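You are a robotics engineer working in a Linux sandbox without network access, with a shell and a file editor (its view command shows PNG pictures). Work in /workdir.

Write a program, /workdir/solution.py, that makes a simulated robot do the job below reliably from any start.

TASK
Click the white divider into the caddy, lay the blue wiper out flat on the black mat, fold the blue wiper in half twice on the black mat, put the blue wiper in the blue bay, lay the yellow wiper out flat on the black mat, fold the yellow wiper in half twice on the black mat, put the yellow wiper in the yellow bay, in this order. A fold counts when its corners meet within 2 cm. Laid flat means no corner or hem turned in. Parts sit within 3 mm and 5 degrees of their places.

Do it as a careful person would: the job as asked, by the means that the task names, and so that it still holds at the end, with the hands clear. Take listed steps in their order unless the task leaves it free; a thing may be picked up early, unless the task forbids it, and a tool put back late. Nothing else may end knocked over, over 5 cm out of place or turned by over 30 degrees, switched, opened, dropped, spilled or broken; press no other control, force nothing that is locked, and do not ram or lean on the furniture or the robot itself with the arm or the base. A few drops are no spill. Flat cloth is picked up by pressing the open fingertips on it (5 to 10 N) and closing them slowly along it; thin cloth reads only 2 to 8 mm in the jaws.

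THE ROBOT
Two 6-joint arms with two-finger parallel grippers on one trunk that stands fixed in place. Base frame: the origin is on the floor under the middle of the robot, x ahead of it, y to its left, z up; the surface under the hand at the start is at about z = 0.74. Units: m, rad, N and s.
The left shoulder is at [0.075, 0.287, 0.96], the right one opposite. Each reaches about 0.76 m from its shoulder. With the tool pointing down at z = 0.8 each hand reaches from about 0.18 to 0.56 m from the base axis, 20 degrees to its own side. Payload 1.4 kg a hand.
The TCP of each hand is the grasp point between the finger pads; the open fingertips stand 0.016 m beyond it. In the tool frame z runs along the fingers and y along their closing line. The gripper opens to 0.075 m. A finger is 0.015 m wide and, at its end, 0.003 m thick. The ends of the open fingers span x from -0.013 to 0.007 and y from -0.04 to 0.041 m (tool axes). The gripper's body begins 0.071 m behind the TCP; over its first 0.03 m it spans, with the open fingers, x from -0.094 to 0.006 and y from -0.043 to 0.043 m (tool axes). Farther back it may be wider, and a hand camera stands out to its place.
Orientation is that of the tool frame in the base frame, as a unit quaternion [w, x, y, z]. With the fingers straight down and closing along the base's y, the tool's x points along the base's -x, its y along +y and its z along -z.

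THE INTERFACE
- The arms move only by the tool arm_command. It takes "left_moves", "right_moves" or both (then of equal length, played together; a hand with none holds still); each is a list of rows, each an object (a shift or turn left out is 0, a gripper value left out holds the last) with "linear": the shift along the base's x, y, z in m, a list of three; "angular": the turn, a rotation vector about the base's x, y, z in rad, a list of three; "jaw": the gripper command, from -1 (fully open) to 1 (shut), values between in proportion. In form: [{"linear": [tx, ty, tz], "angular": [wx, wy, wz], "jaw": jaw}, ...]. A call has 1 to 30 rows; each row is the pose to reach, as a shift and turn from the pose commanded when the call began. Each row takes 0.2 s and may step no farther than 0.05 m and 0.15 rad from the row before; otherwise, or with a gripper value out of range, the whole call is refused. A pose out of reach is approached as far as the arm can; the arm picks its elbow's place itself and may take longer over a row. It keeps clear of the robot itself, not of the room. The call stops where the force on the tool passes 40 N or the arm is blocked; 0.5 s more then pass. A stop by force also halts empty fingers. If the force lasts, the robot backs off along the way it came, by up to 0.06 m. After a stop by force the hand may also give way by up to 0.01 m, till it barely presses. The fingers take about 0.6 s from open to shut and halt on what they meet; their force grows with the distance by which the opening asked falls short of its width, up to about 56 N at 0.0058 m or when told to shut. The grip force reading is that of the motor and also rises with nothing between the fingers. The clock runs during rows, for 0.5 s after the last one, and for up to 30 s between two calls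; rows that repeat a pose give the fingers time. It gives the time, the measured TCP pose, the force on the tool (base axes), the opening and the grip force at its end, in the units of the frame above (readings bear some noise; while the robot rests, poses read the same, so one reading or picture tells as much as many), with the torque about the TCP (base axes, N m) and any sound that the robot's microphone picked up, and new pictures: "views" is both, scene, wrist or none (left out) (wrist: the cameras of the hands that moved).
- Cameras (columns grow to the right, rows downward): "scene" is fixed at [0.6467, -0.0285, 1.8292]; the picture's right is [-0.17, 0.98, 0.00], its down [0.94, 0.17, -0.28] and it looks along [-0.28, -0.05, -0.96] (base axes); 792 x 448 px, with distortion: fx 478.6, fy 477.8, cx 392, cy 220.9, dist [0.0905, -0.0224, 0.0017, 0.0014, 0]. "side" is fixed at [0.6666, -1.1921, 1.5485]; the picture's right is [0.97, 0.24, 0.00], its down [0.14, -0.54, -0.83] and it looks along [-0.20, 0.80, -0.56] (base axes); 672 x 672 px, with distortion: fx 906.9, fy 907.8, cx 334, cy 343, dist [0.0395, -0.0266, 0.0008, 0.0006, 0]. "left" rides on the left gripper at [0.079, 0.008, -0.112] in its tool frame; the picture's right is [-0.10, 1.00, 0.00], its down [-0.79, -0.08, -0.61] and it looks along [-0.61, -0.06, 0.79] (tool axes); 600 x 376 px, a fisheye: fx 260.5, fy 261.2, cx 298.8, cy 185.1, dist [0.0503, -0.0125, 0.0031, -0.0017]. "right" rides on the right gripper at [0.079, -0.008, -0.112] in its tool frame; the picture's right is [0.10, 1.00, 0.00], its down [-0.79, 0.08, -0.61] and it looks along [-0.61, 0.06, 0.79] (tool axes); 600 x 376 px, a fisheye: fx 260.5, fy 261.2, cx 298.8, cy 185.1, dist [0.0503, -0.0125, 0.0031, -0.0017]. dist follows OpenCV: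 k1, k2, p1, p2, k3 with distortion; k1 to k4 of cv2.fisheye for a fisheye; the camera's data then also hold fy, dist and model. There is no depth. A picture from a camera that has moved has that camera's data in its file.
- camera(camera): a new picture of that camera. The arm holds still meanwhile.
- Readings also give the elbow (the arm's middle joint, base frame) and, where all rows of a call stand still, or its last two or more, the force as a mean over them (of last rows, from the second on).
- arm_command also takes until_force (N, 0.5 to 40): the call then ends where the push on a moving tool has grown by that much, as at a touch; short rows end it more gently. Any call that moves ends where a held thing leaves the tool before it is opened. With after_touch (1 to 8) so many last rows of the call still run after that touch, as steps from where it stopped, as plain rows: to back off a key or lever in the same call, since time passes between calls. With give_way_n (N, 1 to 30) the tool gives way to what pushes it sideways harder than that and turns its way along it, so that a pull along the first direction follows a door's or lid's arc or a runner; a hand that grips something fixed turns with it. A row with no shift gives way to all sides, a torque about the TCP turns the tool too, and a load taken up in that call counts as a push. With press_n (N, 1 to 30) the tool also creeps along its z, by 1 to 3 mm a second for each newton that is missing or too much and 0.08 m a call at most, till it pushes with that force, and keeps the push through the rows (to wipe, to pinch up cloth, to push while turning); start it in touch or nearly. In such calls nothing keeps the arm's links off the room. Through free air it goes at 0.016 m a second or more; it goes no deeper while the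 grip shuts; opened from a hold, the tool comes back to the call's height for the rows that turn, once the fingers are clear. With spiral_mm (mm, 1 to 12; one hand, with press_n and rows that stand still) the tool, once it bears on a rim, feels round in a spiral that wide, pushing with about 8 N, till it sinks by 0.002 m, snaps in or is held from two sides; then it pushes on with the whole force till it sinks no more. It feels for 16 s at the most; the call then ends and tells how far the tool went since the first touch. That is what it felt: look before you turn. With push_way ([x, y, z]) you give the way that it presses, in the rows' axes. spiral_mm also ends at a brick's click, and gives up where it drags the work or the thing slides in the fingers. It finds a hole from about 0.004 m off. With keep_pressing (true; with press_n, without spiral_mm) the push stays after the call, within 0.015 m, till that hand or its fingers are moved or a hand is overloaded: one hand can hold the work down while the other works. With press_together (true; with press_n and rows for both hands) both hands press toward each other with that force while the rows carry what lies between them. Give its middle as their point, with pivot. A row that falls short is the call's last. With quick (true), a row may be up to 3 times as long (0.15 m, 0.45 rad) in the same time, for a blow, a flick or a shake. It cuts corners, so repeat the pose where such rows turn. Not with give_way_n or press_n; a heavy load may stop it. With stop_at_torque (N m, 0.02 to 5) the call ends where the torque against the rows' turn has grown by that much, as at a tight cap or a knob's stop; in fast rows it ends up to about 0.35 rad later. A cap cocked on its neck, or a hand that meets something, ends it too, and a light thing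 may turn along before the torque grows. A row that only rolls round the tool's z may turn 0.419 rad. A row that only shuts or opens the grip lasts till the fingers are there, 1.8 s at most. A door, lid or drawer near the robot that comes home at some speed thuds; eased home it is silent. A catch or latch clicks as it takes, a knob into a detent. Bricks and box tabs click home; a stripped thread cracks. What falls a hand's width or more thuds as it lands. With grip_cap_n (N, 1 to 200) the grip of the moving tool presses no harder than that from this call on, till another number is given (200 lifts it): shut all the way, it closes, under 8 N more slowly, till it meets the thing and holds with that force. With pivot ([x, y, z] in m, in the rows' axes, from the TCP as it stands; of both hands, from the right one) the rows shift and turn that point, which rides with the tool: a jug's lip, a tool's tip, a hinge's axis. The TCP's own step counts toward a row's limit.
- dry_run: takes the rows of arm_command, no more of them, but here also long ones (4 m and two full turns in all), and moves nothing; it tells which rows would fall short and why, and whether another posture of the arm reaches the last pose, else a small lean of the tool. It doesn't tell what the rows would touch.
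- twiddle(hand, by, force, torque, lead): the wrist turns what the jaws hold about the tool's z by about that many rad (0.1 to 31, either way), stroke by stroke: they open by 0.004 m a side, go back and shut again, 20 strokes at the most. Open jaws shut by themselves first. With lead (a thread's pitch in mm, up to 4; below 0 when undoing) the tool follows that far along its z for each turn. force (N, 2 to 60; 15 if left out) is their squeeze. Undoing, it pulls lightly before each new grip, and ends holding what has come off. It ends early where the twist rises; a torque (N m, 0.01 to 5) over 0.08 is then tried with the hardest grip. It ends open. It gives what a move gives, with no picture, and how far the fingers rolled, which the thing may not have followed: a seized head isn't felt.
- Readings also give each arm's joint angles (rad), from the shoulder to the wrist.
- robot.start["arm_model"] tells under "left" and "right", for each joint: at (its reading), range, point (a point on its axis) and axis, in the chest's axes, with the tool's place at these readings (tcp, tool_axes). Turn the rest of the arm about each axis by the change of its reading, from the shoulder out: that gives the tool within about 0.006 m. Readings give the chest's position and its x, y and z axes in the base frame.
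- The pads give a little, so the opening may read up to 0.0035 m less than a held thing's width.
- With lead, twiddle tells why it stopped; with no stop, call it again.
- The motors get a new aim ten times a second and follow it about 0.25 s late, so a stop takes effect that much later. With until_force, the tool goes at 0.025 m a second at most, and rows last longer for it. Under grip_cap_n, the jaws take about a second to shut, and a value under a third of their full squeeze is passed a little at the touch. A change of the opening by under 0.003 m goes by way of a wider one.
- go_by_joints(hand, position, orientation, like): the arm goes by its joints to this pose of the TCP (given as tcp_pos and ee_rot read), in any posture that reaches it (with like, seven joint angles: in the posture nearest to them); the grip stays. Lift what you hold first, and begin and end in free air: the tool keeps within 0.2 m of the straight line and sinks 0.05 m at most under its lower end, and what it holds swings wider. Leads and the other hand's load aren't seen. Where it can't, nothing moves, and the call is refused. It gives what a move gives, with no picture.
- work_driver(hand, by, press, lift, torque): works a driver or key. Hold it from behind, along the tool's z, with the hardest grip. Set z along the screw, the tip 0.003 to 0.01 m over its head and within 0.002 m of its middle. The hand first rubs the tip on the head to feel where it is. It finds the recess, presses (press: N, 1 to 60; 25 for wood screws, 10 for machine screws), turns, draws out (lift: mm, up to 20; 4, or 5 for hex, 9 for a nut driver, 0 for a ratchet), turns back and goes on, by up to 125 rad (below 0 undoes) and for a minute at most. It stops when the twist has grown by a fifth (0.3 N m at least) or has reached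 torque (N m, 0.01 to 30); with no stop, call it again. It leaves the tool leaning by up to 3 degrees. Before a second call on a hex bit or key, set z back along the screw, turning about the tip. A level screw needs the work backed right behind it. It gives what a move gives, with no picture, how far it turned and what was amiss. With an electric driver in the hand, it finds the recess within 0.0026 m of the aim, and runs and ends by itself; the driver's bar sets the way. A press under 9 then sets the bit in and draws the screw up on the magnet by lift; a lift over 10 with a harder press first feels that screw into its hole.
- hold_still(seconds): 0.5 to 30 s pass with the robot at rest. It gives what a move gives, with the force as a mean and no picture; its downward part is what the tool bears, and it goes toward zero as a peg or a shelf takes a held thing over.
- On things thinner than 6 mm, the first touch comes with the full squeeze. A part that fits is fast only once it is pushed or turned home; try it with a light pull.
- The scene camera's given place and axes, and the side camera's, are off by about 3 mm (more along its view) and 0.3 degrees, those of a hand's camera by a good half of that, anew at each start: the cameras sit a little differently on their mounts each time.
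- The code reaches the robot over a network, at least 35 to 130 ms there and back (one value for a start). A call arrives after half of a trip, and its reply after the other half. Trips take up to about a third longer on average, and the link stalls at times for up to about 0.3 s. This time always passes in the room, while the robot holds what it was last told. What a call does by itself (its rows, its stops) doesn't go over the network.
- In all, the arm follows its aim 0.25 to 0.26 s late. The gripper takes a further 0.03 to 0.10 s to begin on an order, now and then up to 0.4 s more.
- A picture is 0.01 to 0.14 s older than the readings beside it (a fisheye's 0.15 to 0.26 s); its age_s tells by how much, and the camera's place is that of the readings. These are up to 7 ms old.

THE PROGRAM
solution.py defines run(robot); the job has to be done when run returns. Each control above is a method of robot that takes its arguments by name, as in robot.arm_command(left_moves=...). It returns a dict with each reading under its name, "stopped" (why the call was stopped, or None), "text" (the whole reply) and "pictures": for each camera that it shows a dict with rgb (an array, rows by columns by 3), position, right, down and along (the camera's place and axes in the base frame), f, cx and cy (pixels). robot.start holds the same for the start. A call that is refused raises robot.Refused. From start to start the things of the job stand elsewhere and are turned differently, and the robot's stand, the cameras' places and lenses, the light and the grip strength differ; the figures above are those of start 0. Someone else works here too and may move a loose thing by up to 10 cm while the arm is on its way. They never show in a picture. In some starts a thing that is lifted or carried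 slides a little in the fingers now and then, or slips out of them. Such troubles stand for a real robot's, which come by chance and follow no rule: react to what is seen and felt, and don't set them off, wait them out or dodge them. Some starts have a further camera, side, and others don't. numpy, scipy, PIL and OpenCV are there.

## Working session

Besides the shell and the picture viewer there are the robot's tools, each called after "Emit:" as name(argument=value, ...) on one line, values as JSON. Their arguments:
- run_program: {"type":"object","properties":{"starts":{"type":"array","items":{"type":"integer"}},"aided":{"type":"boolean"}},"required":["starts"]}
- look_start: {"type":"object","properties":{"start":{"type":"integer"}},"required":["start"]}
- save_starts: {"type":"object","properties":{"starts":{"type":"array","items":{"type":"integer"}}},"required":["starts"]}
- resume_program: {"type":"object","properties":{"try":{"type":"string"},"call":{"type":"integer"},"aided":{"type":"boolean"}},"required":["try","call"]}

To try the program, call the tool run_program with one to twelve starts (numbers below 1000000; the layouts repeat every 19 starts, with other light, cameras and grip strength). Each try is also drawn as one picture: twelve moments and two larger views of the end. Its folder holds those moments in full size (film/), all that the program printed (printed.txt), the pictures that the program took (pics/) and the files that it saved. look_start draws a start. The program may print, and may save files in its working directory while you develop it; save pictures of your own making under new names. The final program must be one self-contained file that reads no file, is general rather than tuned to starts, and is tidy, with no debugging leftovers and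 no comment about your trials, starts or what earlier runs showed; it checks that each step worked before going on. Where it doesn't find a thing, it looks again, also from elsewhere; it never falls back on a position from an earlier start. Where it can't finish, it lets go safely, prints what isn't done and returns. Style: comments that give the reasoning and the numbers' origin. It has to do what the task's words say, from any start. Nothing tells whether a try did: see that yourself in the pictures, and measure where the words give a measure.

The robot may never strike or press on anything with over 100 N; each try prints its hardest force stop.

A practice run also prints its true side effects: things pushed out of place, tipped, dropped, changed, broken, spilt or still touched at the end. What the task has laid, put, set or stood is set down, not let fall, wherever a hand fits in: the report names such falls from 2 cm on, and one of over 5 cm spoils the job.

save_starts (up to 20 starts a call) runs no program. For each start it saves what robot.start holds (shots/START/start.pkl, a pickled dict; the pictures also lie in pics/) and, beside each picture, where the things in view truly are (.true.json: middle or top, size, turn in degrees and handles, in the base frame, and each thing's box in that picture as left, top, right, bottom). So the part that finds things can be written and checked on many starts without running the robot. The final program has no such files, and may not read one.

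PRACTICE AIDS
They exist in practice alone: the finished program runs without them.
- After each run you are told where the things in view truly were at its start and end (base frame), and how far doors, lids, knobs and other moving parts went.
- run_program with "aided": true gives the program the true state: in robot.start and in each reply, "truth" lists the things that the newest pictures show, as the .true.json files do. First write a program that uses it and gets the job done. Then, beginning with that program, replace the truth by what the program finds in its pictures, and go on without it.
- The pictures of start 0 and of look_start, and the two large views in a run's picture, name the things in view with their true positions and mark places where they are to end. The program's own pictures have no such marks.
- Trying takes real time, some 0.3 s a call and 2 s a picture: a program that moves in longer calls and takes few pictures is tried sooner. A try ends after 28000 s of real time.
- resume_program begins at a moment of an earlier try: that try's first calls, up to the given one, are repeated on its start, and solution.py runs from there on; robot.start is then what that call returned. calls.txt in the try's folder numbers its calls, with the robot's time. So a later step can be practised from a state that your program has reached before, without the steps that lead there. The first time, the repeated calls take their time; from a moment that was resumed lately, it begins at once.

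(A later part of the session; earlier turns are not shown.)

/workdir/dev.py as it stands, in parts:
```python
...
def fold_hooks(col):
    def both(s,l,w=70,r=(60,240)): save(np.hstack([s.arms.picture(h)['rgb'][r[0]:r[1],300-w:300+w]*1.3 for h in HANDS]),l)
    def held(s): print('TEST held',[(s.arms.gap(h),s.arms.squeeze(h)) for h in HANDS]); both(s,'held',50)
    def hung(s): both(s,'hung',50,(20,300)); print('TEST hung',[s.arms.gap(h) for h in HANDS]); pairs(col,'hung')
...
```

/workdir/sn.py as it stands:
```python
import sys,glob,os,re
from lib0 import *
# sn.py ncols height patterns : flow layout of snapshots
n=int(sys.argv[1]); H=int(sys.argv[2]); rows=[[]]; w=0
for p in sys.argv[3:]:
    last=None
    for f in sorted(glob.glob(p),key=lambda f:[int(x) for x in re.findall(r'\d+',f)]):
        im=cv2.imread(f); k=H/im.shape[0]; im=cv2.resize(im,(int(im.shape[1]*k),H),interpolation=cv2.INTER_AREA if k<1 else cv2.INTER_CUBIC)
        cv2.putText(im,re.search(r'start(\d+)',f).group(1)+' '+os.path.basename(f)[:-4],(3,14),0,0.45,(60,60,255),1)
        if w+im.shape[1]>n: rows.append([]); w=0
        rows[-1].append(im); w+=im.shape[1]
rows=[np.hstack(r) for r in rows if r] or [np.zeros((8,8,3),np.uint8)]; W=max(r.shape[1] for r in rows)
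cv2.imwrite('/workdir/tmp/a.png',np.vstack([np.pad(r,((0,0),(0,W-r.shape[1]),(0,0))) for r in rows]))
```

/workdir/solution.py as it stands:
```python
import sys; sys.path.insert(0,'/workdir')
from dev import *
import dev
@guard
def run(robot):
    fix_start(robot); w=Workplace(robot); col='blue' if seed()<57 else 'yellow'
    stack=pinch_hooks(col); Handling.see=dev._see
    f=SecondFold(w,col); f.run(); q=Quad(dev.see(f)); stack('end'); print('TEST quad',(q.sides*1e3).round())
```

View /workdir/tmp/a.png

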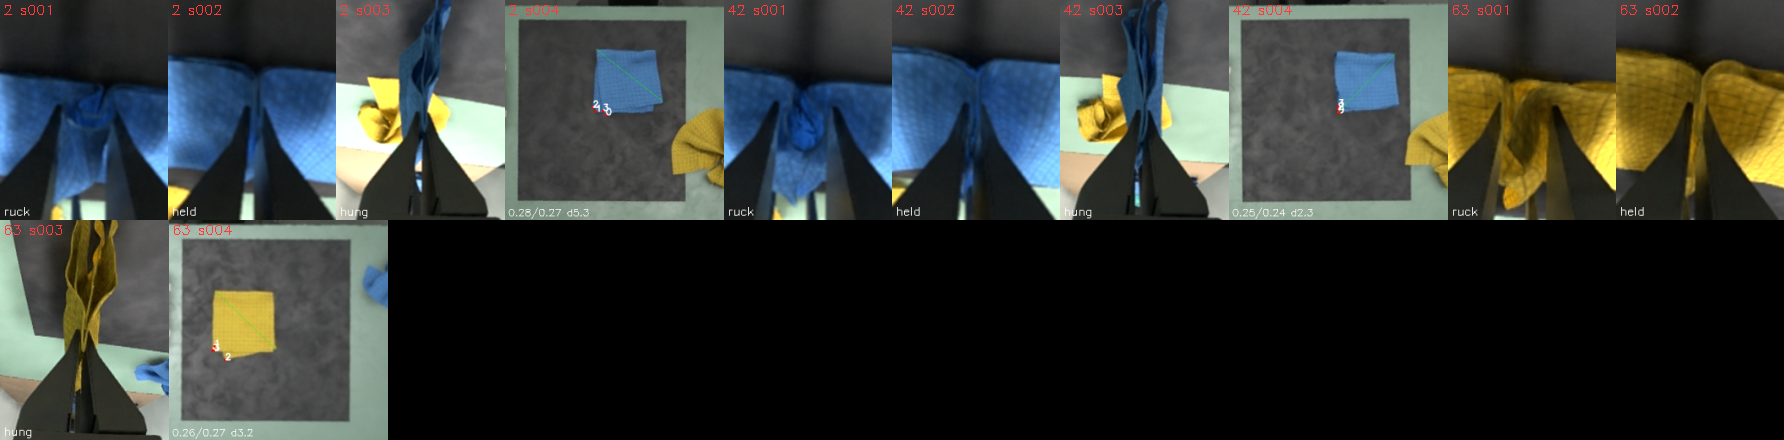

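```bash
cd /workdir; for d in runs/0[1-9]* runs/1[0-4]*; do l=$(grep -hE "TEST (end|laid|free|done|final)[^ ]* .*spread" $d/log.txt 2>/dev/null | tail -1 | sed 's/TEST //' | cut -c1-95); h=$(grep -h "TEST held.*moved" $d/log.txt 2>/dev/null| tail -1 | sed 's/TEST held//; s/moved//' | tr -d ','| cut -c1-70); [ -n "$l" ] && echo "${d#runs/} $l $h" | tr -d ','; done | awk 'NR>0' | cut -c1-170 | grep -v "^1[012]\|^09[3-9]"; sed -n 154,199p dev.py
```

```text
021_start2 free spread 67 [[0 0 0] [33 -52 6] [35 -57 0] [17 -15 0]] top 0.767 
023_start2 free spread 278 [[0 0 0] [-273 -1 0] [-278 -1 9] [-6 -3 1]] top 0.756 
024_start2 free spread 97 [[0 0 0] [-80 46 0] [-83 50 0] [-8 -9 1]] top 0.785 
026_start2 free spread 45 [[0 0 0] [-35 -8 2] [-42 -16 0] [-12 -11 0]] top 0.771 
027_start2 laid spread 46 [[0 0 0] [22 17 5] [15 9 2] [45 -9 -1]] top 0.777 
030_start2 free spread 91 [[0 0 0] [77 17 0] [38 -20 13] [19 -53 -2]] top 0.773 
031_start2 free spread 44 [[0 0 0] [-7 5 1] [7 -10 9] [32 -15 2]] top 0.771 
032_start2 free spread 33 [[0 0 0] [-15 -3 0] [-9 -32 3] [-2 -22 3]] top 0.773 
033_start2 free spread 40 [[0 0 0] [25 -28 -1] [25 -31 7] [24 -16 -1]] top 0.767 
034_start2 laid spread 82 [[0 0 0] [-53 -21 4] [-63 -46 15] [13 -14 15]] top 0.984 
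040_start2 free spread 34 [[0 0 0] [-11 -3 -1] [-10 1 6] [20 -14 1]] top 0.763 
041_start2 free spread 59 [[0 0 0] [18 -15 -1] [13 -25 18] [43 -40 2]] top 0.769 
046_start2 free spread 40 [[0 0 0] [-29 -19 14] [7 -2 8] [-19 -11 1]] top 0.787 
048_start2 free spread 26 [[0 0 0] [-26 -3 9] [-11 0 19] [-5 -2 3]] top 0.769 
049_start2 free spread 16 [[0 0 0] [-5 -10 5] [10 -5 6] [-4 -2 2]] top 0.767 
050_start2 free spread 23 [[0 0 0] [-15 -3 8] [8 -6 11] [-4 -2 2]] top 0.775 
057_start2 free spread 16 [[0 0 0] [8 -8 5] [4 8 7] [1 -2 1]] top 0.772 
077_start2 end spread 133 [[0 0 0] [78 31 12] [-3 -54 4] [-4 -74 2]] top 0.788 
078_start2 end spread 219 [[0 0 0] [97 115 4] [-17 -40 10] [-18 -71 1]] top 0.778 
079_start63 end spread 28 [[0 0 0] [9 -3 7] [10 -1 1] [-11 16 0]] top 0.767 
080_start2 end spread 30 [[0 0 0] [-22 -2 3] [-28 -10 0] [-4 1 3]] top 0.767 
081_start2 end spread 50 [[0 0 0] [-36 -31 7] [-35 -36 0] [-17 -5 4]] top 0.765 
082_start63 end spread 148 [[0 0 0] [-26 -19 6] [-33 59 -1] [50 108 -3]] top 0.78 
086_start42 end spread 43 [[0 0 0] [43 -3 0] [39 -4 1] [11 -14 4]] top 0.772 
087_start2 end spread 189 [[0 0 0] [-164 -57 0] [-167 -56 1] [-156 -106 0]] top 0.788 
088_start42 end spread 155 [[0 0 0] [-128 -63 2] [-133 -60 0] [-127 -89 11]] top 0.791 
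089_start2 end spread 41 [[0 0 0] [-33 11 0] [-41 4 0] [-10 -2 1]] top 0.766 
090_start42 end spread 42 [[0 0 0] [-32 4 0] [-42 -2 2] [-12 1 2]] top 0.766 
091_start63 end spread 58 [[0 0 0] [-58 -6 0] [-35 1 -6] [-2 4 -3]] top 0.764 
092_start2 end spread 26 [[0 0 0] [-17 -10 4] [-21 -15 0] [-16 -6 6]] top 0.78 
130_start63 end spread 159 [[37 -94 0] [41 -81 2] [144 22 16]] top 0.775 
133_start2 end spread 18 [[-1 -3 5] [-13 -12 0] [-6 -4 0]] top 0.772  7.6/6 4.4/14  [[-25 0] [-24 2] [32 3] [29 3]]
134_start42 end spread 19 [[-19 -1 0] [-12 -9 -5] [-5 -3 -5]] top 0.77  4.1/57 3.7/58  [[-24 7] [-32 7] [39 -5] [31 -3]]
135_start63 end spread 50 [[5 -2 4] [-16 0 -3] [26 28 -4]] top 0.764  3.1/56 3.5/36  [[-24 -1] [-26 0] [38 -7] [27 -2]]
136_start42 end spread 25 [[-23 -1 0] [-8 9 -2] [-2 12 -2]] top 0.774  3.7/54 3.6/57  [[-28 -8] [-41 -9] [34 -1] [29 -1]]
137_start63 end spread 24 [[-5 -6 3] [-23 -7 -2] [0 0 -6]] top 0.766  3.3/44 3.3/56  [[-23 -1] [-30 -4] [33 -7] [29 -5]]
138_start42 end spread 29 [[-28 -6 -3] [-16 -15 -6] [-9 -8 -6]] top 0.774  1.8/50 3.2/58  [[-19 -3] [-37 -6] [23 -9] [18 -6]]
139_start63 end spread 61 [[-1 -4 3] [-38 32 -12] [22 26 0]] top 0.768  2.9/56 3.4/43  [[-24 -1] [-28 0] [16 15] [12 17]]
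140_start42 end spread 27 [[-27 0 -2] [-13 -1 -4] [-4 11 -6]] top 0.769  7.1/7 3.4/57  [[-17 -4] [-29 -3] [23 0] [21 -1]]
141_start63 end spread 57 [[-10 -16 0] [-9 6 -2] [15 35 0]] top 0.772  3.0/56 8.3/49  [[-18 -5] [-19 -4] [25 0] [18 1]]
142_start2 end spread 36 [[-10 -7 3] [-18 -31 -2] [-8 -24 2]] top 0.77  3.4/55 3.7/55  [[-22 4] [-25 4] [30 -2] [27 -1]]
143_start42 end spread 16 [[-16 0 2] [-8 -1 -3] [-2 3 -3]] top 0.771  4.3/56 4.0/58  [[-25 7] [-32 7] [38 -4] [32 -3]]
144_start63 end spread 41 [[0 -3 3] [-10 1 -3] [22 27 0]] top 0.764  3.2/56 2.9/56  [[-28 -5] [-30 -5] [27 4] [20 8]]
def d_fold2b(a,name,gap=0.05,hold=0.007,F=8,mg=0.014,tilt=26,way=-1,taut=0.004,zend=0.006,drag=0.02):
    c,v,u=d_strip(name); u=u*np.sign(u[1]); v=v*np.sign(v[0]); C=own(name)
    def see(l): save(np.hstack([a.picture(h)['rgb'][5:235,225:375]*1.5 for h in HANDS]),l); print('TEST',l,a.gap('left'),a.gap('right'),a.reply['left_grasp_force'],a.reply['right_grasp_force'],own(name)[:,2],((own(name)-C)@v*1e3).round())
    P={h:a.hand[h].pose(c+SIDE[h]*u*(0.07-mg),heading(-SIDE[h]*u),tilt) for h in HANDS}
    d_down(a,P,gap,F); a.stay(HANDS,[gap*0.7,0.02],press_n=F,views='wrist'); see('20'); a.stay(HANDS,[hold,hold],press_n=F,views='wrist'); see('shut')
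    L=0.1425-gap/2+0.005
    def go(z,d=0,dy=0): return {h:(p+UP*z+d*v+SIDE[h]*u*dy,R) for h,(p,R) in P.items()}
    a.move({h:[go(0.02)[h],go(L+0.025,0,taut)[h]] for h in HANDS},speed=0.08,rest=3,views='wrist'); see('up')
    d_laydown(a,go(0,way*0.05,taut),way*v,L,name,pics=False,clear=0.025,zend=zend,drag=drag); sideview(a,name); spread(name,'laid')
    return go(zend,way*0.05,taut),way*v
def d_lay2(a,E,way,L,roll=0,drag=0.02,zend=0.006,clear=0.03,zdrag=0.014):
    ax=np.cross(UP,way)
    def seq(*ws): return {h:[(p-way*s+UP*z,Rotation.from_rotvec(ax*np.radians(r))*R) for s,z,r in ws] for h,(p,R) in E.items()}
    must(a.move(seq((L+drag,L+clear,0)),speed=0.1,rest=4,views='wrist')); print('TEST hang',own('blue')[:,2])
    must(a.move(seq((L+drag-0.02,L-0.01,roll*0.2),(drag,zdrag,roll),(0,zend,roll)),speed=0.07,views='wrist'))
def d_foldE(a,name,gap=0.04,hold=0.004,F=12,mg=0.016,me=0.014,tilt=22,taut=0.002,roll=0,x0=0.36):
    c,v,u=d_strip(name); u=u*np.sign(u[1]); v=v*np.sign(v[0]); C=own(name); held=np.argsort(C@v)[:2]; free=np.argsort(C@v)[2:]
    def see(l,w=100): save(np.hstack([a.picture(h)['rgb'][40:250,300-w:300+w]*1.4 for h in HANDS]),l); print('TEST',l,a.gap('left'),a.gap('right'),a.reply['left_grasp_force'],a.reply['right_grasp_force'],own(name).tolist())
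    p0=c-v*(0.14-me-gap/2)
    P={h:a.hand[h].pose(p0+SIDE[h]*u*(0.07-mg),heading(-SIDE[h]*u),tilt) for h in HANDS}
    d_down(a,P,gap,F); a.stay(HANDS,[gap*0.7,gap*0.35,hold,hold],press_n=F,views='wrist'); see('shut')
    L=0.285-me-gap
    def go(*ws): return {h:[(p+UP*z+(x-p0[0])*v+SIDE[h]*u*taut,Rotation.from_rotvec(u*np.radians(r))*R) for x,z,r in ws] for h,(p,R) in P.items()}
    must(a.move(go((p0[0],0.02,0),(x0+0.04,L*0.7,0),(x0-0.03,L+0.035,0)),speed=0.1,rest=4,views='wrist')); see('hang')
    must(a.move(go((x0-0.02,L,0),(x0+0.14,L-0.125,0)),speed=0.07,rest=2,views='wrist')); see('half',200,['right'])
    e=own(name)[free].mean(0); xe=p0[0]+(e-p0)@v+me+gap; du=(e-p0)@u+0.07; print('TEST xe',xe,du)
    P={h:(p+du*u,R) for h,(p,R) in P.items()}
    must(a.move(go((xe+0.04,L-0.145,roll/2),(xe+0.005,0.04,roll),(xe-0.004,0.025,roll)),speed=0.06,rest=2,views='wrist')); see('over',200)
    must(a.move(go((xe,0.008,roll)),speed=0.04,rest=2,views='wrist')); see('down',200)
    a.stay(HANDS,[0.015,0.03,0.04,0.05],views='wrist'); see('open',200)
    a.rise(HANDS,0.06,speed=0.06,views='wrist'); see('off',200); spread(name,'free')
def runno(): return int(re.search(r'(\d+)_start',os.getcwd()).group(1))
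def d_foldA(a,name,gap=0.072,hold=0.004,holdc=0.003,F=12,mg=0.024,tilt=28,taut=0.0,off=0.0,sg=1,n=3,x0=0.41,free=True):
    c,v,u=d_strip(name); u=u*np.sign(u[1]); v=v*np.sign(v[0]); C=own(name)
    def see(l,w=70): save(np.hstack([a.picture(h)['rgb'][5:235,300-w:300+w]*1.4 for h in HANDS]),l); print('TEST',l,a.gap('left'),a.gap('right'),a.reply['left_grasp_force'],a.reply['right_grasp_force'],own(name)[:,2],((own(name)-C)@v*1e3).round(),((own(name)-C)@u*1e3).round())
    P={h:a.hand[h].pose(c+v*off+SIDE[h]*u*(0.07-mg),heading(-SIDE[h]*u),tilt) for h in HANDS}
    d_down(a,P,gap,F); a.stay(HANDS,list(np.linspace(gap,0.02,n+1)[1:]),press_n=F,views='wrist'); see('20')
    a.play({h:[(*a.commanded[h],g)]*2 for h,g in(('left',holdc),('right',hold))},press_n=F,views='wrist'); see('shut')
    def go(*ws): return {h:[(p+UP*z+(x-c[0])*v+SIDE[h]*u*taut,R) for x,z in ws] for h,(p,R) in P.items()}
    for k in range(2):
        if a.move(go((c[0],0.03),(c[0],0.15),(x0-sg*0.09,0.155)),speed=0.08,rest=4,views='wrist'): break
    see('hang')
    a.move(go((x0-sg*0.09,0.135),(x0+sg*0.08,0.012),(x0+sg*0.09,0.006)),speed=0.07,views='wrist'); spread(name,'laid'); save(a.picture('right')['rgb'][60:260,60:540]*1.3)
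    if not free: return
    a.move({h:(a.where(h)[0]+0.006*UP,a.where(h)[1]) for h in HANDS},gap=0.03,rest=2)
    a.move({h:(a.where(h)[0]+0.05*UP+0.02*sg*v+SIDE[h]*u*0.03,a.where(h)[1]) for h in HANDS},speed=0.06,rest=2,views='wrist'); spread(name,'free'); save(a.picture('right')['rgb'][40:240,100:500]*1.3)
```

```bash
cd /workdir; ls runs/100_*/ | head -20 | tr '\n' ' '; echo; for d in runs/09[3-9]* runs/1[0-2]* runs/13[0-2]*; do l=$(grep -hE "TEST (end|laid|free|done|final)[^ ]* .*spread" $d/log.txt 2>/dev/null | tail -1 | sed 's/.*spread//; s/moved.*//' | cut -c1-70); h=$(grep -h "TEST held" $d/log.txt 2>/dev/null| tail -1 | sed 's/TEST held//; s/\[.*//; s/spread.*//' | cut -c1-20);  g=$(grep -h "TEST down" $d/log.txt 2>/dev/null| tail -1 | sed 's/.*spread//; s/moved.*//; s/top.*//' | cut -c1-60); echo "${d#runs/} H$h D$g E$l" | tr -d ',' | sed 's/start//'; done | cut -c1-150; sed -n '/^class SecondFold/,$p' tmp/80_fold_over.py | sed -n '20,200p'
```

```text
calls.txt film film.png log.txt o002.pkl pics printed.txt s001.png s002.png solution.py 
093_42 H  D 27 [[0 0 0] [-3 8 -5] [-25 10 6] [-16 1 7]]  E 27 [[0 0 0] [-4 7 -5] [-25 9 6] [-16 0 7]] top 0.777
094_63 H D E
095_2 H  D E
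096_42 H  D 166 [[0 0 0] [10 37 -27] [-49 -118 -15] [-62 -78 E 165 [[0 0 0] [10 38 -23] [-48 -116 -10] [-61 -77 -22]] top
097_63 H  D 145 [[0 0 0] [-29 -7 0] [7 61 -6] [21 129 -2]]  E 147 [[0 0 0] [-30 -7 1] [7 62 -5] [21 131 0]] top 0.785
098_2 H  D 34 [[0 0 0] [-4 -30 -1] [-8 -33 -7] [-19 -9 -3]] E 35 [[0 0 0] [-5 -31 0] [-9 -34 -6] [-19 -9 -2]] top 0.772
099_42 H  D E
100_63 H  D 24 [[0 0 0] [-8 -2 -3] [12 6 -2] [1 20 -4]]  E 24 [[0 0 0] [-9 -2 -2] [11 6 -1] [0 20 -3]] top 0.774
101_2 H  D 19 [[0 0 0] [-3 -14 -1] [-7 -18 -7] [-11 -3 0]]  E 20 [[0 0 0] [-3 -14 -1] [-8 -18 -7] [-10 -2 0]] top 0.778
102_42 H  D 172 [[0 0 0] [-19 2 -20] [-80 -152 -7] [-63 -130 E 174 [[0 0 0] [-19 2 -20] [-80 -154 -8] [-63 -130 -21]] top
103_63 H  D 119 [[0 0 0] [-38 14 3] [11 36 2] [36 107 8]]  E 118 [[0 0 0] [-38 15 3] [11 37 2] [36 107 8]] top 0.775
104_2 H  D 26 [[0 0 0] [6 1 -2] [-5 -8 -2] [-18 -10 4]]  E 26 [[0 0 0] [6 1 -2] [-6 -8 -2] [-18 -9 4]] top 0.772
105_42 H  D 140 [[0 0 0] [-77 -40 0] [-74 -119 12] [-68 -106 E 141 [[0 0 0] [-78 -40 0] [-75 -119 12] [-68 -106 4]] top 0
106_63 H  D 33 [[0 0 0] [-14 9 -10] [8 30 -8] [-8 1 -3]]  E 34 [[0 0 0] [-13 9 -7] [9 31 -4] [-6 0 -3]] top 0.766
107_2 H  DTEST down [(3.3 18) (3.6 15)] [[23 -28 -18] [17 -31  E 40 [[-6 -3 2] [26 0 0] [-11 4 15]] top 0.77
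108_42 H  DTEST down [(3.0 19) (2.4 23)] [[27 -20 -16] [17 -18  E 154 [[-10 1 1] [6 7 18] [-96 119 17]] top 0.774
109_63 H  DTEST down [(3.1 56) (3.9 56)] [[25 -15 -17] [24 -22  E 23 [[-2 -6 1] [17 -11 2] [3 -6 20]] top 0.764
110_2 H 3.2/56 4.9/8 moved  D 37 [[-13 -10 1] [-35 -12 0] [-24 -4 0]]  E 37 [[-13 -10 1] [-35 -12 0] [-23 -4 0]] top 0.767
111_42 H 3.8/58 4.1/58 moved D 24 [[-14 4 2] [-18 12 0] [-9 22 0]]  E 24 [[-14 4 2] [-18 12 0] [-9 22 0]] top 0.762
112_63 H 3.3/56 4.2/6 moved  D 43 [[2 -2 3] [-14 0 -3] [20 27 -3]]  E 43 [[1 -2 3] [-14 0 -3] [20 27 -2]] top 0.766
113_2 H D E
114_42 H D E
115_63 H D E
116_2 H 2.7/55  D 50 [[-5 -3 3] [-35 7 11] [-47 12 9]]  E 49 [[-4 -3 1] [3 10 24] [-43 -3 23]] 
117_42 H 10.6/42  D 35 [[-11 2 2] [-26 -1 23] [-27 6 21]]  E 24 [[-10 -3 1] [-9 0 22] [-13 1 16]] 
118_63 H 8.7/44  D 240 [[2 -4 3] [-37 -1 29] [-236 -33 10]]  E 249 [[2 -4 4] [0 17 15] [-240 -44 9]] 
119_2 H 3.4/17  D 47 [[-6 -3 3] [-11 3 46] [-34 -1 33]]  E 37 [[-5 -3 2] [24 6 0] [-10 -6 8]] 
120_42 H 4.2/13  D 53 [[-13 2 2] [-33 13 33] [-39 18 32]]  E 40 [[-14 -3 1] [8 20 18] [4 26 21]] 
121_63 H 7.2/38  D 57 [[2 -4 3] [-39 5 28] [-49 22 3]]  E 60 [[2 -4 3] [-42 3 25] [-53 21 3]] 
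122_2 H 5.8/12  D 77 [[-6 -3 2] [-72 0 9] [-76 7 7]]  E 37 [[-5 -3 3] [-6 -4 15] [-30 -1 21]] 
123_42 H 10.0/43  D 81 [[-12 1 2] [-78 11 12] [-78 20 15]]  E 78 [[-12 -2 1] [-54 -12 2] [-76 11 9]] 
124_63 H 6.1/18  D 64 [[2 -4 4] [-55 -2 5] [-62 1 5]]  E 23 [[2 -4 2] [3 1 16] [-8 -2 21]] 
125_2 H 2.3/42 29.9/0  D E
126_42 H 2.5/36 30.1/0  D E
127_63 H 3.8/57 30.4/0  D E
128_2 H  DTEST down [(2.4 54) (3.3 55)] [[-50 -21 -23] [-16 -47 E 43 [[34 -26 2] [9 9 8] [20 11 3]] top 0.775
129_42 H  DTEST down [(2.8 58) (3.3 58)] [[-51 -9 -20] [-31 -15 E 35 [[21 -7 7] [34 -7 4] [34 -4 3]] top 0.774
130_63 H  DTEST down [(3.3 47) (7.3 46)] [[-53 57 -25] [-46 -26 E 159 [[37 -94 0] [41 -81 2] [144 22 16]] top 0.775
131_63 H D E
132_2 H D E
        self.turn_over(quad)

    def line_up(self):
        """Turn the strip clockwise to lie straight ahead, with its open side on the right."""
        wish = np.maximum(self.STRIP, self.bench.mat - [1, 0.04, 1])  # room beside the caddy
        place = self.on_mat(wish, WIPER_SIDE - 0.02, WIPER_SIDE / 2)
        for _ in range(4):
            quad = Quad(self.see())
            angle = quad.angle + 90 * (quad.sides[1] > quad.sides[0])
            print("TEST strip", (quad.sides * 1e3).round(), (quad.bluntness * 1e3).round(), round(quad.waviness * 1e3), round(angle), quad.middle - place)
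            DEBUG("strip", self)
            if abs(angle) < 8 and np.all(abs(quad.middle - place) < (0.015, 0.02, 1)):
                return quad
            self.turn(quad.middle, place, quad.middle + spun([[0.07, 0.04, 0], [-0.09, -0.04, 0]], angle),
                      -angle)
        raise Trouble("the strip cannot be turned")

    def spot(self, name, corner, angle, ahead, height):
        return at(corner, MAT_Z) + spun([ahead, -SIDE[name] * self.INSET[name], height], angle)

    def path(self, corners, *stations):
        angle = heading(corners[0] - corners[1]) - 90
        return {name: [self.hand[name].leaning(self.spot(name, corner, angle, *station),
                                               tool(angle - 90 * SIDE[name], self.TILT[name]))
                       for station in stations] for name, corner in zip(HANDS, corners)}

    def lying_corner(self, name, guess):
        """The far corner on a hand's side, as that hand's camera shows it."""
        cam = self.arms.look(name)
        view = TopView(cam, guess - 0.06, guess + 0.06, MAT_Z + PLY, 0.001)
        points = view.points[morph(cloth_mask(view, self.colour), cv2.MORPH_OPEN, 1)]
        need(len(points) > 100, "the far end is not in view")
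        corner = points[np.argmax(points @ [1, SIDE[name], 0])]
        print("TEST free", name, ((corner - guess) * 1e3).round())
        DEBUG("free", self, cam, name)
        return corner

    def turn_over(self, quad):
        arms, half = self.arms, WIPER_SIDE / 2
        # Lifting the near end also draws the far one in, to where the hands reach it upright.
        ends = rectangle(self.on_mat(at((0.42, quad.middle[1]), MAT_Z), half, half),
                         half, quad.sides[3], 0)[[2, 1]]
        arms.rise(HANDS, 0.02, speed=0.06)
        self.carry(self.path(ends, (-half - 0.05, 0.13), (-half, half - self.BITE + 0.015)),
                   speed=0.07, views="wrist")
        arms.settle(HANDS)
        ends = [self.lying_corner(name, end) for name, end in zip(HANDS, ends)]
        ends[0] = ends[1] + unit(ends[0] - ends[1]) * quad.sides[3]
        DEBUG("half", self)
        ahead = P["over"] - self.BITE
        self.carry(self.path(ends, (ahead - 0.055, 0.09), (ahead - 0.01, 0.04), (ahead, 0.018)),
                   speed=0.06, rest=2)
        DEBUG("down", self)
        arms.play({name: [(tip + [gap / 2, 0, 0], turn, gap) for gap in (0.015, 0.03, 0.045, 0.045)]
                   for name, (tip, turn) in arms.commanded.items()})
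        DEBUG("open", self)
        arms.move(self.path(ends, (ahead + 0.025, P["sweep"]), (0.035, P["sweep"])), speed=0.04)
        arms.rise(HANDS, HOVER)


P = dict(F=14, over=0.008, sweep=0.015)
```

```bash
cd /workdir; for n in 093 101 104 110 131; do echo "--- $n"; tail -n +5 runs/${n}_*/solution.py | cut -c1-260; done; sed -n '/^def d_ruck/,/^def page_hooks/p' dev.py; ls -la tmp/80_*; grep -h "TEST\|Trouble" runs/131_*/log.txt runs/132_*/log.txt | cut -c1-150 | head -30; python3 sn.py 1950 200 "runs/101_*/s[0-9]*.png" "runs/131_*/s[0-9]*.png" "runs/132_*/s[0-9]*.png"
```

```text
--- 093
def run(robot):
    fix_start(robot); w=Workplace(robot); col='blue' if seed()<57 else 'yellow'; page_hooks(col,('held','hung'))
    Handling.see=dev._see
    f=SecondFold(w,col); f.run(); dev.see(f); spread(col,'end')
--- 101
def run(robot):
    fix_start(robot); w=Workplace(robot); col='blue' if seed()<57 else 'yellow'; page_hooks(col,('in','hung'))
    Handling.see=dev._see
    f=SecondFold(w,col); f.run(); dev.see(f); spread(col,'end')
--- 104
def run(robot):
    fix_start(robot); w=Workplace(robot); col='blue' if seed()<57 else 'yellow'; page_hooks(col,('in','held','hung'))
    Handling.see=dev._see
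    f=SecondFold(w,col); f.run(); dev.see(f); spread(col,'end')
--- 110
def run(robot):
    fix_start(robot); w=Workplace(robot); col='blue' if seed()<57 else 'yellow'; stack=pinch_hooks(col)
    Handling.see=dev._see
    f=SecondFold(w,col); f.run(); save(w.arms.picture('right')['rgb'][40:260,200:480]*1.4); dev.see(f); stack('end')
--- 131
def run(robot):
    fix_start(robot); w=Workplace(robot); col='blue' if seed()<57 else 'yellow'
    f=SecondFold(w,col); a=f.arms; q=Quad(dev._see(f)); e=f.bench.mat-TRUTH['black mat']['top']; H=f.hand['right']
    O=np.argsort(own(col)[:,2])
    def st(l): C=own(col)[O]; print('TEST',l,((C-C[0])*1e3).round().astype(int).tolist()[1:],TRUTH[col+' wiper']['top_z'])
    def low(l):
        k=at(own(col)[O[0]]+e,MAT_Z); a.travel({'right':H.pose(k+[-0.02,0.02,0.045],60,30)},gap=0.075,views='wrist'); c=a.look('right'); x,y=project(c,k+[-0.01,0.02,0.01]).astype(int)
        save(cv2.resize(c['rgb'][max(y-70,0):y+70,x-100:x+100][::-1,::-1]*1.3,None,fx=3,fy=3,interpolation=cv2.INTER_CUBIC),l); st(l)
    low('before')
    for F,n in((6,4),(15,25)):
        k=at(own(col)[O[3]]+e,MAT_Z+0.008)+[-0.003,0.012+0.02,0]; P=H.pose(k,0)
        a.travel({'right':H.leaning(k+0.04*UP,P[1])},gap=0.04); a.move({'right':P},speed=0.05); a.stay(['right'],[None]*n,press_n=F,views='wrist'); st('pressed'); tipview(a.picture('right')); a.rise(['right'],0.04); low('after %d'%F)
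def d_ruck(f,quad,F=5,wide=0.072,L=55,deep=0.018,bias=0.0,way=-1,roll=0,pics=True,taut=0.002,up=0.017):
    a=f.arms; col=f.colour; C0=own(col); u=toward(quad.angle); v=toward(quad.angle+90)
    E=quad.corners[:2].mean(0)+bias*u; K=quad.corners[2:].mean(0)+bias*u
    def side(l,p=E):
        if pics and 'side' in a.robot.start.get('pictures',{'side':0}) or pics and seed()==2: sideat(a,p,70,2.2,l)
    P={'left':(f.surface(K-MARGIN*v)+PLY*UP,tool(quad.angle-90,27)),'right':(f.surface(E+0.016*v)+PLY*UP,tool(quad.angle+90,27))}
    f.touch(P,{'left':PINCH,'right':wide},F)
    a.play({h:[(*a.commanded[h],g-d) for d in(PINCH/3,PINCH*2/3,PINCH,PINCH)] for h,g in(('left',PINCH),('right',wide))},press_n=F); f.tighten(['left'])
    a.rise(['right'],0.05)
    R=lean(tool(quad.angle),quad.angle-90,L); m=at(E,MAT_Z)
    must(a.move({'right':(m-0.03*v+0.05*UP,R)},gap=0.04,views='wrist')); a.settle(['right']); c=a.look('right')
    print('TEST moved',((own(col)-C0)@u*1e3).round(),'left gap',a.gap('left'),a.squeeze('left'))
    must(a.move({'right':[(m-0.015*v+0.021*UP,R),(m+deep*v+0.021*UP,R)]},speed=0.05,views='wrist'))
    if pics: save(a.picture('right')['rgb'][40:300,170:430]*1.3,'in')
    a.stay(['right'],[0.02,0,0],views='wrist'); print('TEST flat',a.gap('right'),a.squeeze('right'))
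    drop=WIPER_SIDE/2-0.01; w=norm(K-E); mid=f.on_mat(A([0.42,quad.middle[1],MAT_Z]),0.15,0.15)+[way*0.06,0,0]
    def path(*st): return {'left':[f.hand['left'].leaning(mid+[-way*s,w/2-MARGIN+taut,z],tool(-90,15)) for s,z,r in st],
        'right':[f.hand['right'].leaning(mid+[-way*s,-w/2+deep,z+up*(1-r*0.5)],Rotation.from_rotvec([0,way*np.radians(roll*r),0])*lean(tool(0),-90,L)) for s,z,r in st]}
    s0=-way*(E[0]-mid[0])
    must(a.move(path((s0,0.06,0),(drop+0.06,drop+0.02,0)),speed=0.08,rest=4,views='wrist')); spread(col,'hung'); print('TEST gaps',a.gap('left'),a.gap('right'),((own(col).mean(0)-a.where('right')[0])*1e3).round())
    if pics: save(a.picture('right')['rgb'][0:300,100:500]*1.3,'hung')
    must(a.move(path((drop+0.03,drop-0.015,0),(drop-0.03,drop-0.04,0.2),(0.01,0.016,1),(0,0.009,1)),speed=0.07,views='wrist')); spread(col,'laid')
    a.play({'left':[(*a.commanded['left'],g) for g in(0.018,0.035,0.035)],'right':[(*a.commanded['right'],g) for g in(0.008,0.012,0.012)]})
    p,S=a.where('right'); q,T=a.where('left')
    a.move({'right':[(p-S.apply([0,0,0.04]),S),(p-S.apply([0,0,0.04])+0.05*UP,S)],'left':[(q+0.03*UP,T),(q+0.07*UP,T)]},speed=0.05); a.settle(HANDS)
    a.move({'right':f.hand['right'].leaning(a.where('right')[0]-[0,0.05,0],tool(20,10))})

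def page_hooks(col,pics=('in','held','down')):
-rw-r--r-- 1 agent agent 7054 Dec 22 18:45 tmp/80_fold_mflat.py
-rw-r--r-- 1 agent agent 4075 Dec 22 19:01 tmp/80_fold_mpinch.py
-rw-r--r-- 1 agent agent 5634 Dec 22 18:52 tmp/80_fold_over.py
-rw-r--r-- 1 agent agent 6736 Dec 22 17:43 tmp/80_fold_trace.py
-rw-r--r-- 1 agent agent 5747 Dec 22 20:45 tmp/80_fold_z2.py
-rw-r--r-- 1 agent agent 4935 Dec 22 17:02 tmp/80_fold_zlay.py
TEST before [[-2, -6, 1], [17, -11, 2], [3, -6, 20]] 0.764
TEST pressed [[-2, -6, 1], [17, -11, 3], [12, -10, 4]] 0.761
TEST after 6 [[-3, -6, 1], [16, -12, 2], [8, -9, 15]] 0.761
TEST pressed [[-2, -6, 0], [17, -12, 2], [12, -11, 3]] 0.761
TEST after 15 [[-2, -6, 1], [17, -12, 2], [9, -10, 16]] 0.761
TEST before [[26, 0, 0], [-6, -3, 2], [-11, 4, 15]] 0.77
TEST pressed [[27, 0, 0], [-7, -3, 1], [-12, 4, 12]] 0.77
TEST after 6 [[26, 0, 0], [-6, -3, 2], [-11, 4, 15]] 0.77
TEST pressed [[28, 0, 1], [-5, -3, 1], [-10, 3, 11]] 0.77
TEST after 15 [[27, 0, 0], [-6, -2, 2], [-10, 4, 15]] 0.77
```

View /workdir/tmp/a.png

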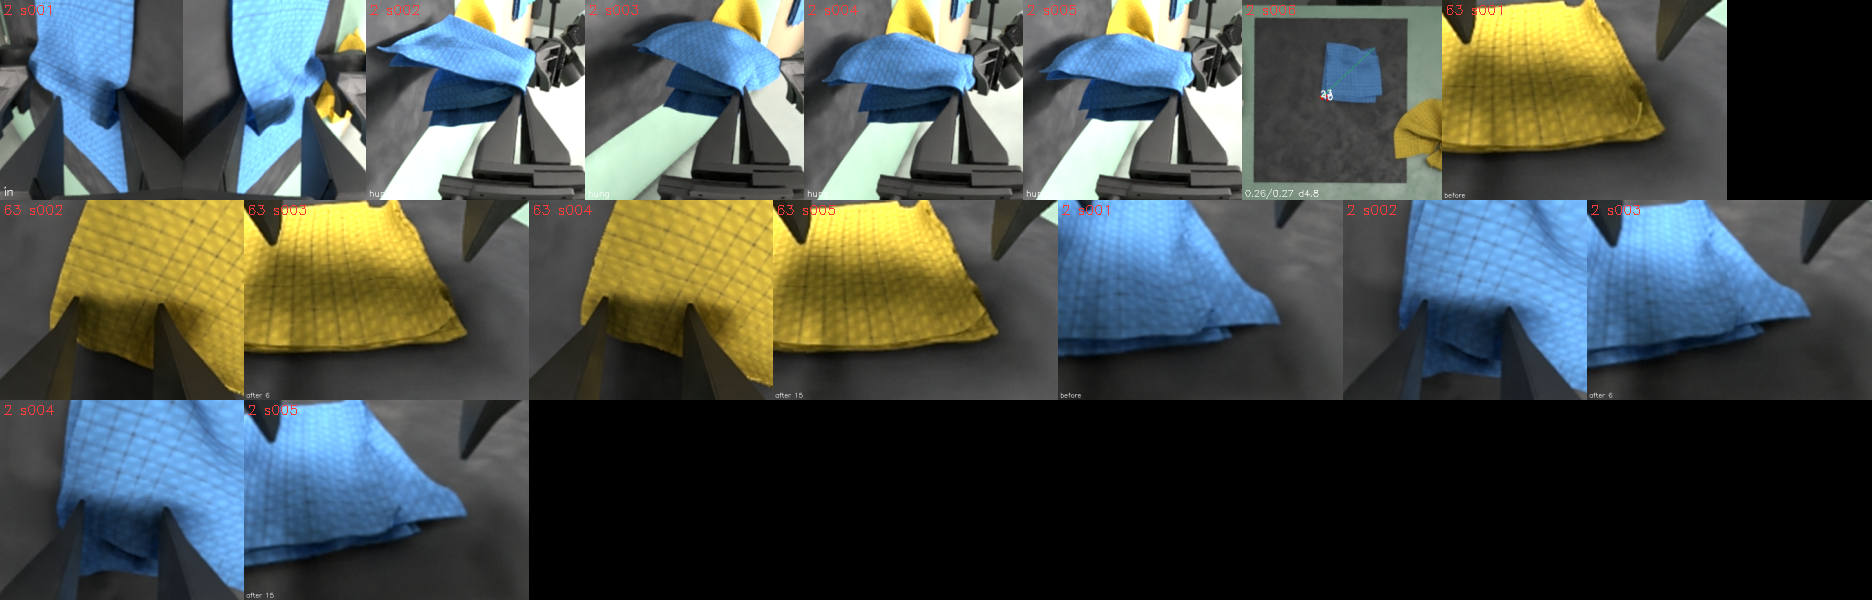

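```bash
cd /workdir; sed -n '/^def pairs/,/^def d_turn/p;/^def fold_hooks/,/^def d_ruck/p' dev.py | cut -c1-240; grep -H "TEST.*\(fold1\|folded\|strip.*pairs\|pairs\|turned\)" runs/0[4-9]*/log.txt | sed 's/runs.//; s/.log.txt:TEST//; s/start//' | tr -d ',' | cut -c1-130 | head -50; ls -l --time-style=full-iso runs/068_*/calls.txt | awk '{print $7,$9}' | cut -c1-8,19-40 | sort | tr '\n' ' '; grep -B2 "TEST off" runs/142_*/log.txt | cut -c1-120 | head -24
```

```text
def pairs(name,l=''):
    C=own(name); j=1+np.argmin(norm(C[1:]-C[0],axis=1)); k=[i for i in(1,2,3) if i!=j]; print('TEST',l,'pairs',((C[0]-C[j])*1e3).round(),((C[k[0]]-C[k[1]])*1e3).round(),'top',TRUTH[name+' wiper']['top_z'])
def d_turn(a,name,to,ang,F=3):
def fold_hooks(col):
    def both(s,l,w=70,r=(60,240)): save(np.hstack([s.arms.picture(h)['rgb'][r[0]:r[1],300-w:300+w]*1.3 for h in HANDS]),l)
    def held(s): print('TEST held',[(s.arms.gap(h),s.arms.squeeze(h)) for h in HANDS]); both(s,'held',50)
    def hung(s): both(s,'hung',50,(20,300)); print('TEST hung',[s.arms.gap(h) for h in HANDS]); pairs(col,'hung')
    def free(s,c,h):
        if h=='right': save(c['rgb'][60:340,230:540]*1.3,'free')
    HOOK.update(hung1=lambda s:(s.arms.picture('right'),pairs(col,'hung1')),held=held,hung=hung,free=free,strip=lambda s:pairs(col,'strip'),half=lambda s:print('TEST half',(own(col)+s.bench.mat-TRUTH['black mat']['top']).round(3).tolist()),

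def d_ruck(f,quad,F=5,wide=0.072,L=55,deep=0.018,bias=0.0,way=-1,roll=0,pics=True,taut=0.002,up=0.017):
044_2     pairs [ 5.  3. -2.] [ 6. -2. -8.] top 0.757
044_2     pairs [ 8.  5. -1.] [ 6. -2. -6.] top 0.756
044_2     pairs [ 8.  5. -1.] [ 9. -1. -2.] top 0.756
044_2     pairs [ 8.  6. -1.] [-3. -1. -1.] top 0.758
044_2     pairs [ 8.  6. -1.] [ 8. -5. -6.] top 0.758
044_2     pairs [10.  8.  0.] [  8.  -4. -11.] top 0.763
044_2     pairs [13. 12.  0.] [  9.  -5. -11.] top 0.764
044_2     pairs [16. 14.  0.] [ 13.  -7. -10.] top 0.762
044_2     pairs [16. 15.  0.] [  9.  -8. -16.] top 0.768
044_2     pairs [17. 17.  0.] [ 12. -11. -13.] top 0.769
044_2     pairs [19. 19.  0.] [ 13.  -9. -10.] top 0.765
044_2     pairs [19. 18.  0.] [  4. -10. -19.] top 0.77
045_2  pairs [20. 17.  0.] [16. -2. -6.] top 0.766
047_2 left pairs [ 5.  2. -2.] [ 1. -1. -4.] top 0.766
048_2 right pairs [ 4.  3. -2.] [ -1. -11.  -9.] top 0.77
048_2 left pairs [ 4.  2. -2.] [ -1. -11.  -9.] top 0.77
049_2 right pairs [ 5.  3. -2.] [ 1. -9. -8.] top 0.764
049_2 left pairs [ 5.  3. -2.] [ 1. -9. -8.] top 0.764
050_2 right pairs [ 5.  3. -2.] [ -1.   2. -12.] top 0.763
050_2 left pairs [ 4.  3. -2.] [ -1.   2. -12.] top 0.763
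051_2 right pairs [ 5.  3. -2.] [ -2.   1. -18.] top 0.767
051_2 left pairs [ 5.  3. -2.] [ -2.   1. -18.] top 0.767
057_2 turned spread 16 [[0 0 0] [4 -2 6] [6 11 5] [0 -4 2]] top 0.762
077_2 strip pairs [-14.   6.   0.] [-18.   0.  -4.] top 0.769
077_2 strip pairs [ 5. 14.  0.] [-1. 18. -6.] top 0.768
077_2 hung pairs [15. 76. -9.] [-57. 146. -78.] top 1.028
078_2 hung1 pairs [-21.   5.  -2.] [-14.   1.   2.] top 0.909
078_2 strip pairs [-4.  6. -1.] [-3.  1. -6.] top 0.755
078_2 strip pairs [ 6.  4. -1.] [ 3.  2. -7.] top 0.753
078_2 hung pairs [41. 72. -9.] [ -63.  159. -116.] top 1.025
079_63 hung1 pairs [ 9.  4. -2.] [29.  7. -2.] top 0.909
079_63 strip pairs [3. 4. 4.] [2. 8. 0.] top 0.751
079_63 strip pairs [ 5. -3.  4.] [7. 0. 2.] top 0.754
079_63 hung pairs [ 11. -18.   8.] [-6. -1.  7.] top 1.028
081_2 strip pairs [ 6.  4. -1.] [ 3.  2. -7.] top 0.753
081_2 strip pairs [ 6.  4. -1.] [ 3.  2. -5.] top 0.753
082_63 strip pairs [6. 3. 3.] [ 3.  7. -1.] top 0.753
082_63 strip pairs [ 4. -5.  3.] [5. 0. 2.] top 0.756
083_42 strip pairs [-1. 10. -1.] [-10.   5.   7.] top 0.758
083_42 strip pairs [11.  0. -2.] [4. 3. 1.] top 0.755
084_75 strip pairs [-2. -6. -7.] [25.  8.  0.] top 0.762
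085_2 strip pairs [ 6.  4. -1.] [ 3.  2. -5.] top 0.753
085_2 strip pairs [ 6.  4. -1.] [ 3.  2. -4.] top 0.753
085_2 strip pairs [ 6.  3. -1.] [ 3.  2. -5.] top 0.754
085_2 strip pairs [ 6.  3. -1.] [ 3.  1. -4.] top 0.753
086_42 strip pairs [11.  0. -2.] [4. 3. 1.] top 0.755
086_42 strip pairs [12. -1. -2.] [5. 1. 1.] top 0.755
086_42 held [(1.6 58) (2.6 58)] pairs [ 12.   0. -16.] [4. 0. 0.] top 0.777
087_2 strip pairs [ 6.  4. -1.] [ 3.  2. -5.] top 0.753
087_2 strip pairs [ 6.  3. -1.] [ 3.  2. -4.] top 0.755
00:00:00 runs/068_start38/call 00:00:00 runs/068_start40/call 00:00:00 runs/068_start41/call 00:00:00 runs/068_start42/call 00:00:00 runs/068_start43/call 00:00:00 runs/068_start51/call 00:00:00 runs/068_start57/call 00:00:00 runs/068_start58/call 00:00:00 runs/068_start60/call 00:00:00 runs/068_start63/call 00:00:00 runs/068_start73/call 00:00:00 runs/068_start75/call    look l [-2.9 -1.7 -2.2] [0.1 0.2 3.2] change [-0.1 -0.1  0.2] [ 0.   1.4 -0.2] sd 4.6
   look r [ 1.  -5.5  3. ] [4.3 9.2 4.7] change [ 0.2 -0.1 -0.1] [-0.2 -0.5 -0.1] sd 2.7
TEST off  l 0.6 (len 296 z 6 x 458) r 8.0 (len 297 z 7 x 457)
--
   look l [-2.9 -1.7 -2.3] [-0.7 -0.8  3. ] change [-0.  -0.  -0.1] [-1.  -1.  -0.2] sd 4.6
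   look r [ 1.  -5.5  3. ] [3.7 9.  4.2] change [ 0. -0.  0.] [-0.5 -0.1 -0.5] sd 2.5
TEST off  l 3.0 (len 297 z 6 x 460) r 4.0 (len 297 z 7 x 453)
--
   look l [-2.9 -1.7 -2.4] [-1.1 -1.1  3. ] change [-0.  0. -0.] [-0.5 -0.2 -0. ] sd 4.5
   look r [ 1.1 -5.5  3. ] [3.4 9.2 4.5] change [ 0.  0. -0.] [-0.4  0.2  0.3] sd 2.5
TEST off  l 5.5 (len 296 z 6 x 462) r 5.3 (len 297 z 7 x 454)
--
   look r [ 1.1 -5.5  2.9] [3.5 9.2 4.5] change [ 0.1  0.  -0.1] [ 0.3 -0.  -0.2] sd 2.3
SNAP 1 ruck
TEST off ruck l 8.2 (len 244 z 6 x 465) r 3.8 (len 245 z 7 x 456)
--
   look r [ 1.  -5.5  2.9] [3.5 9.  3.5] change [-0.1  0.  -0.1] [ 0.  -0.2 -0.6] sd 2.1
SNAP 2 held
TEST off held l 13.3 (len 234 z 14 x 465) r 0.6 (len 242 z 17 x 454)
```

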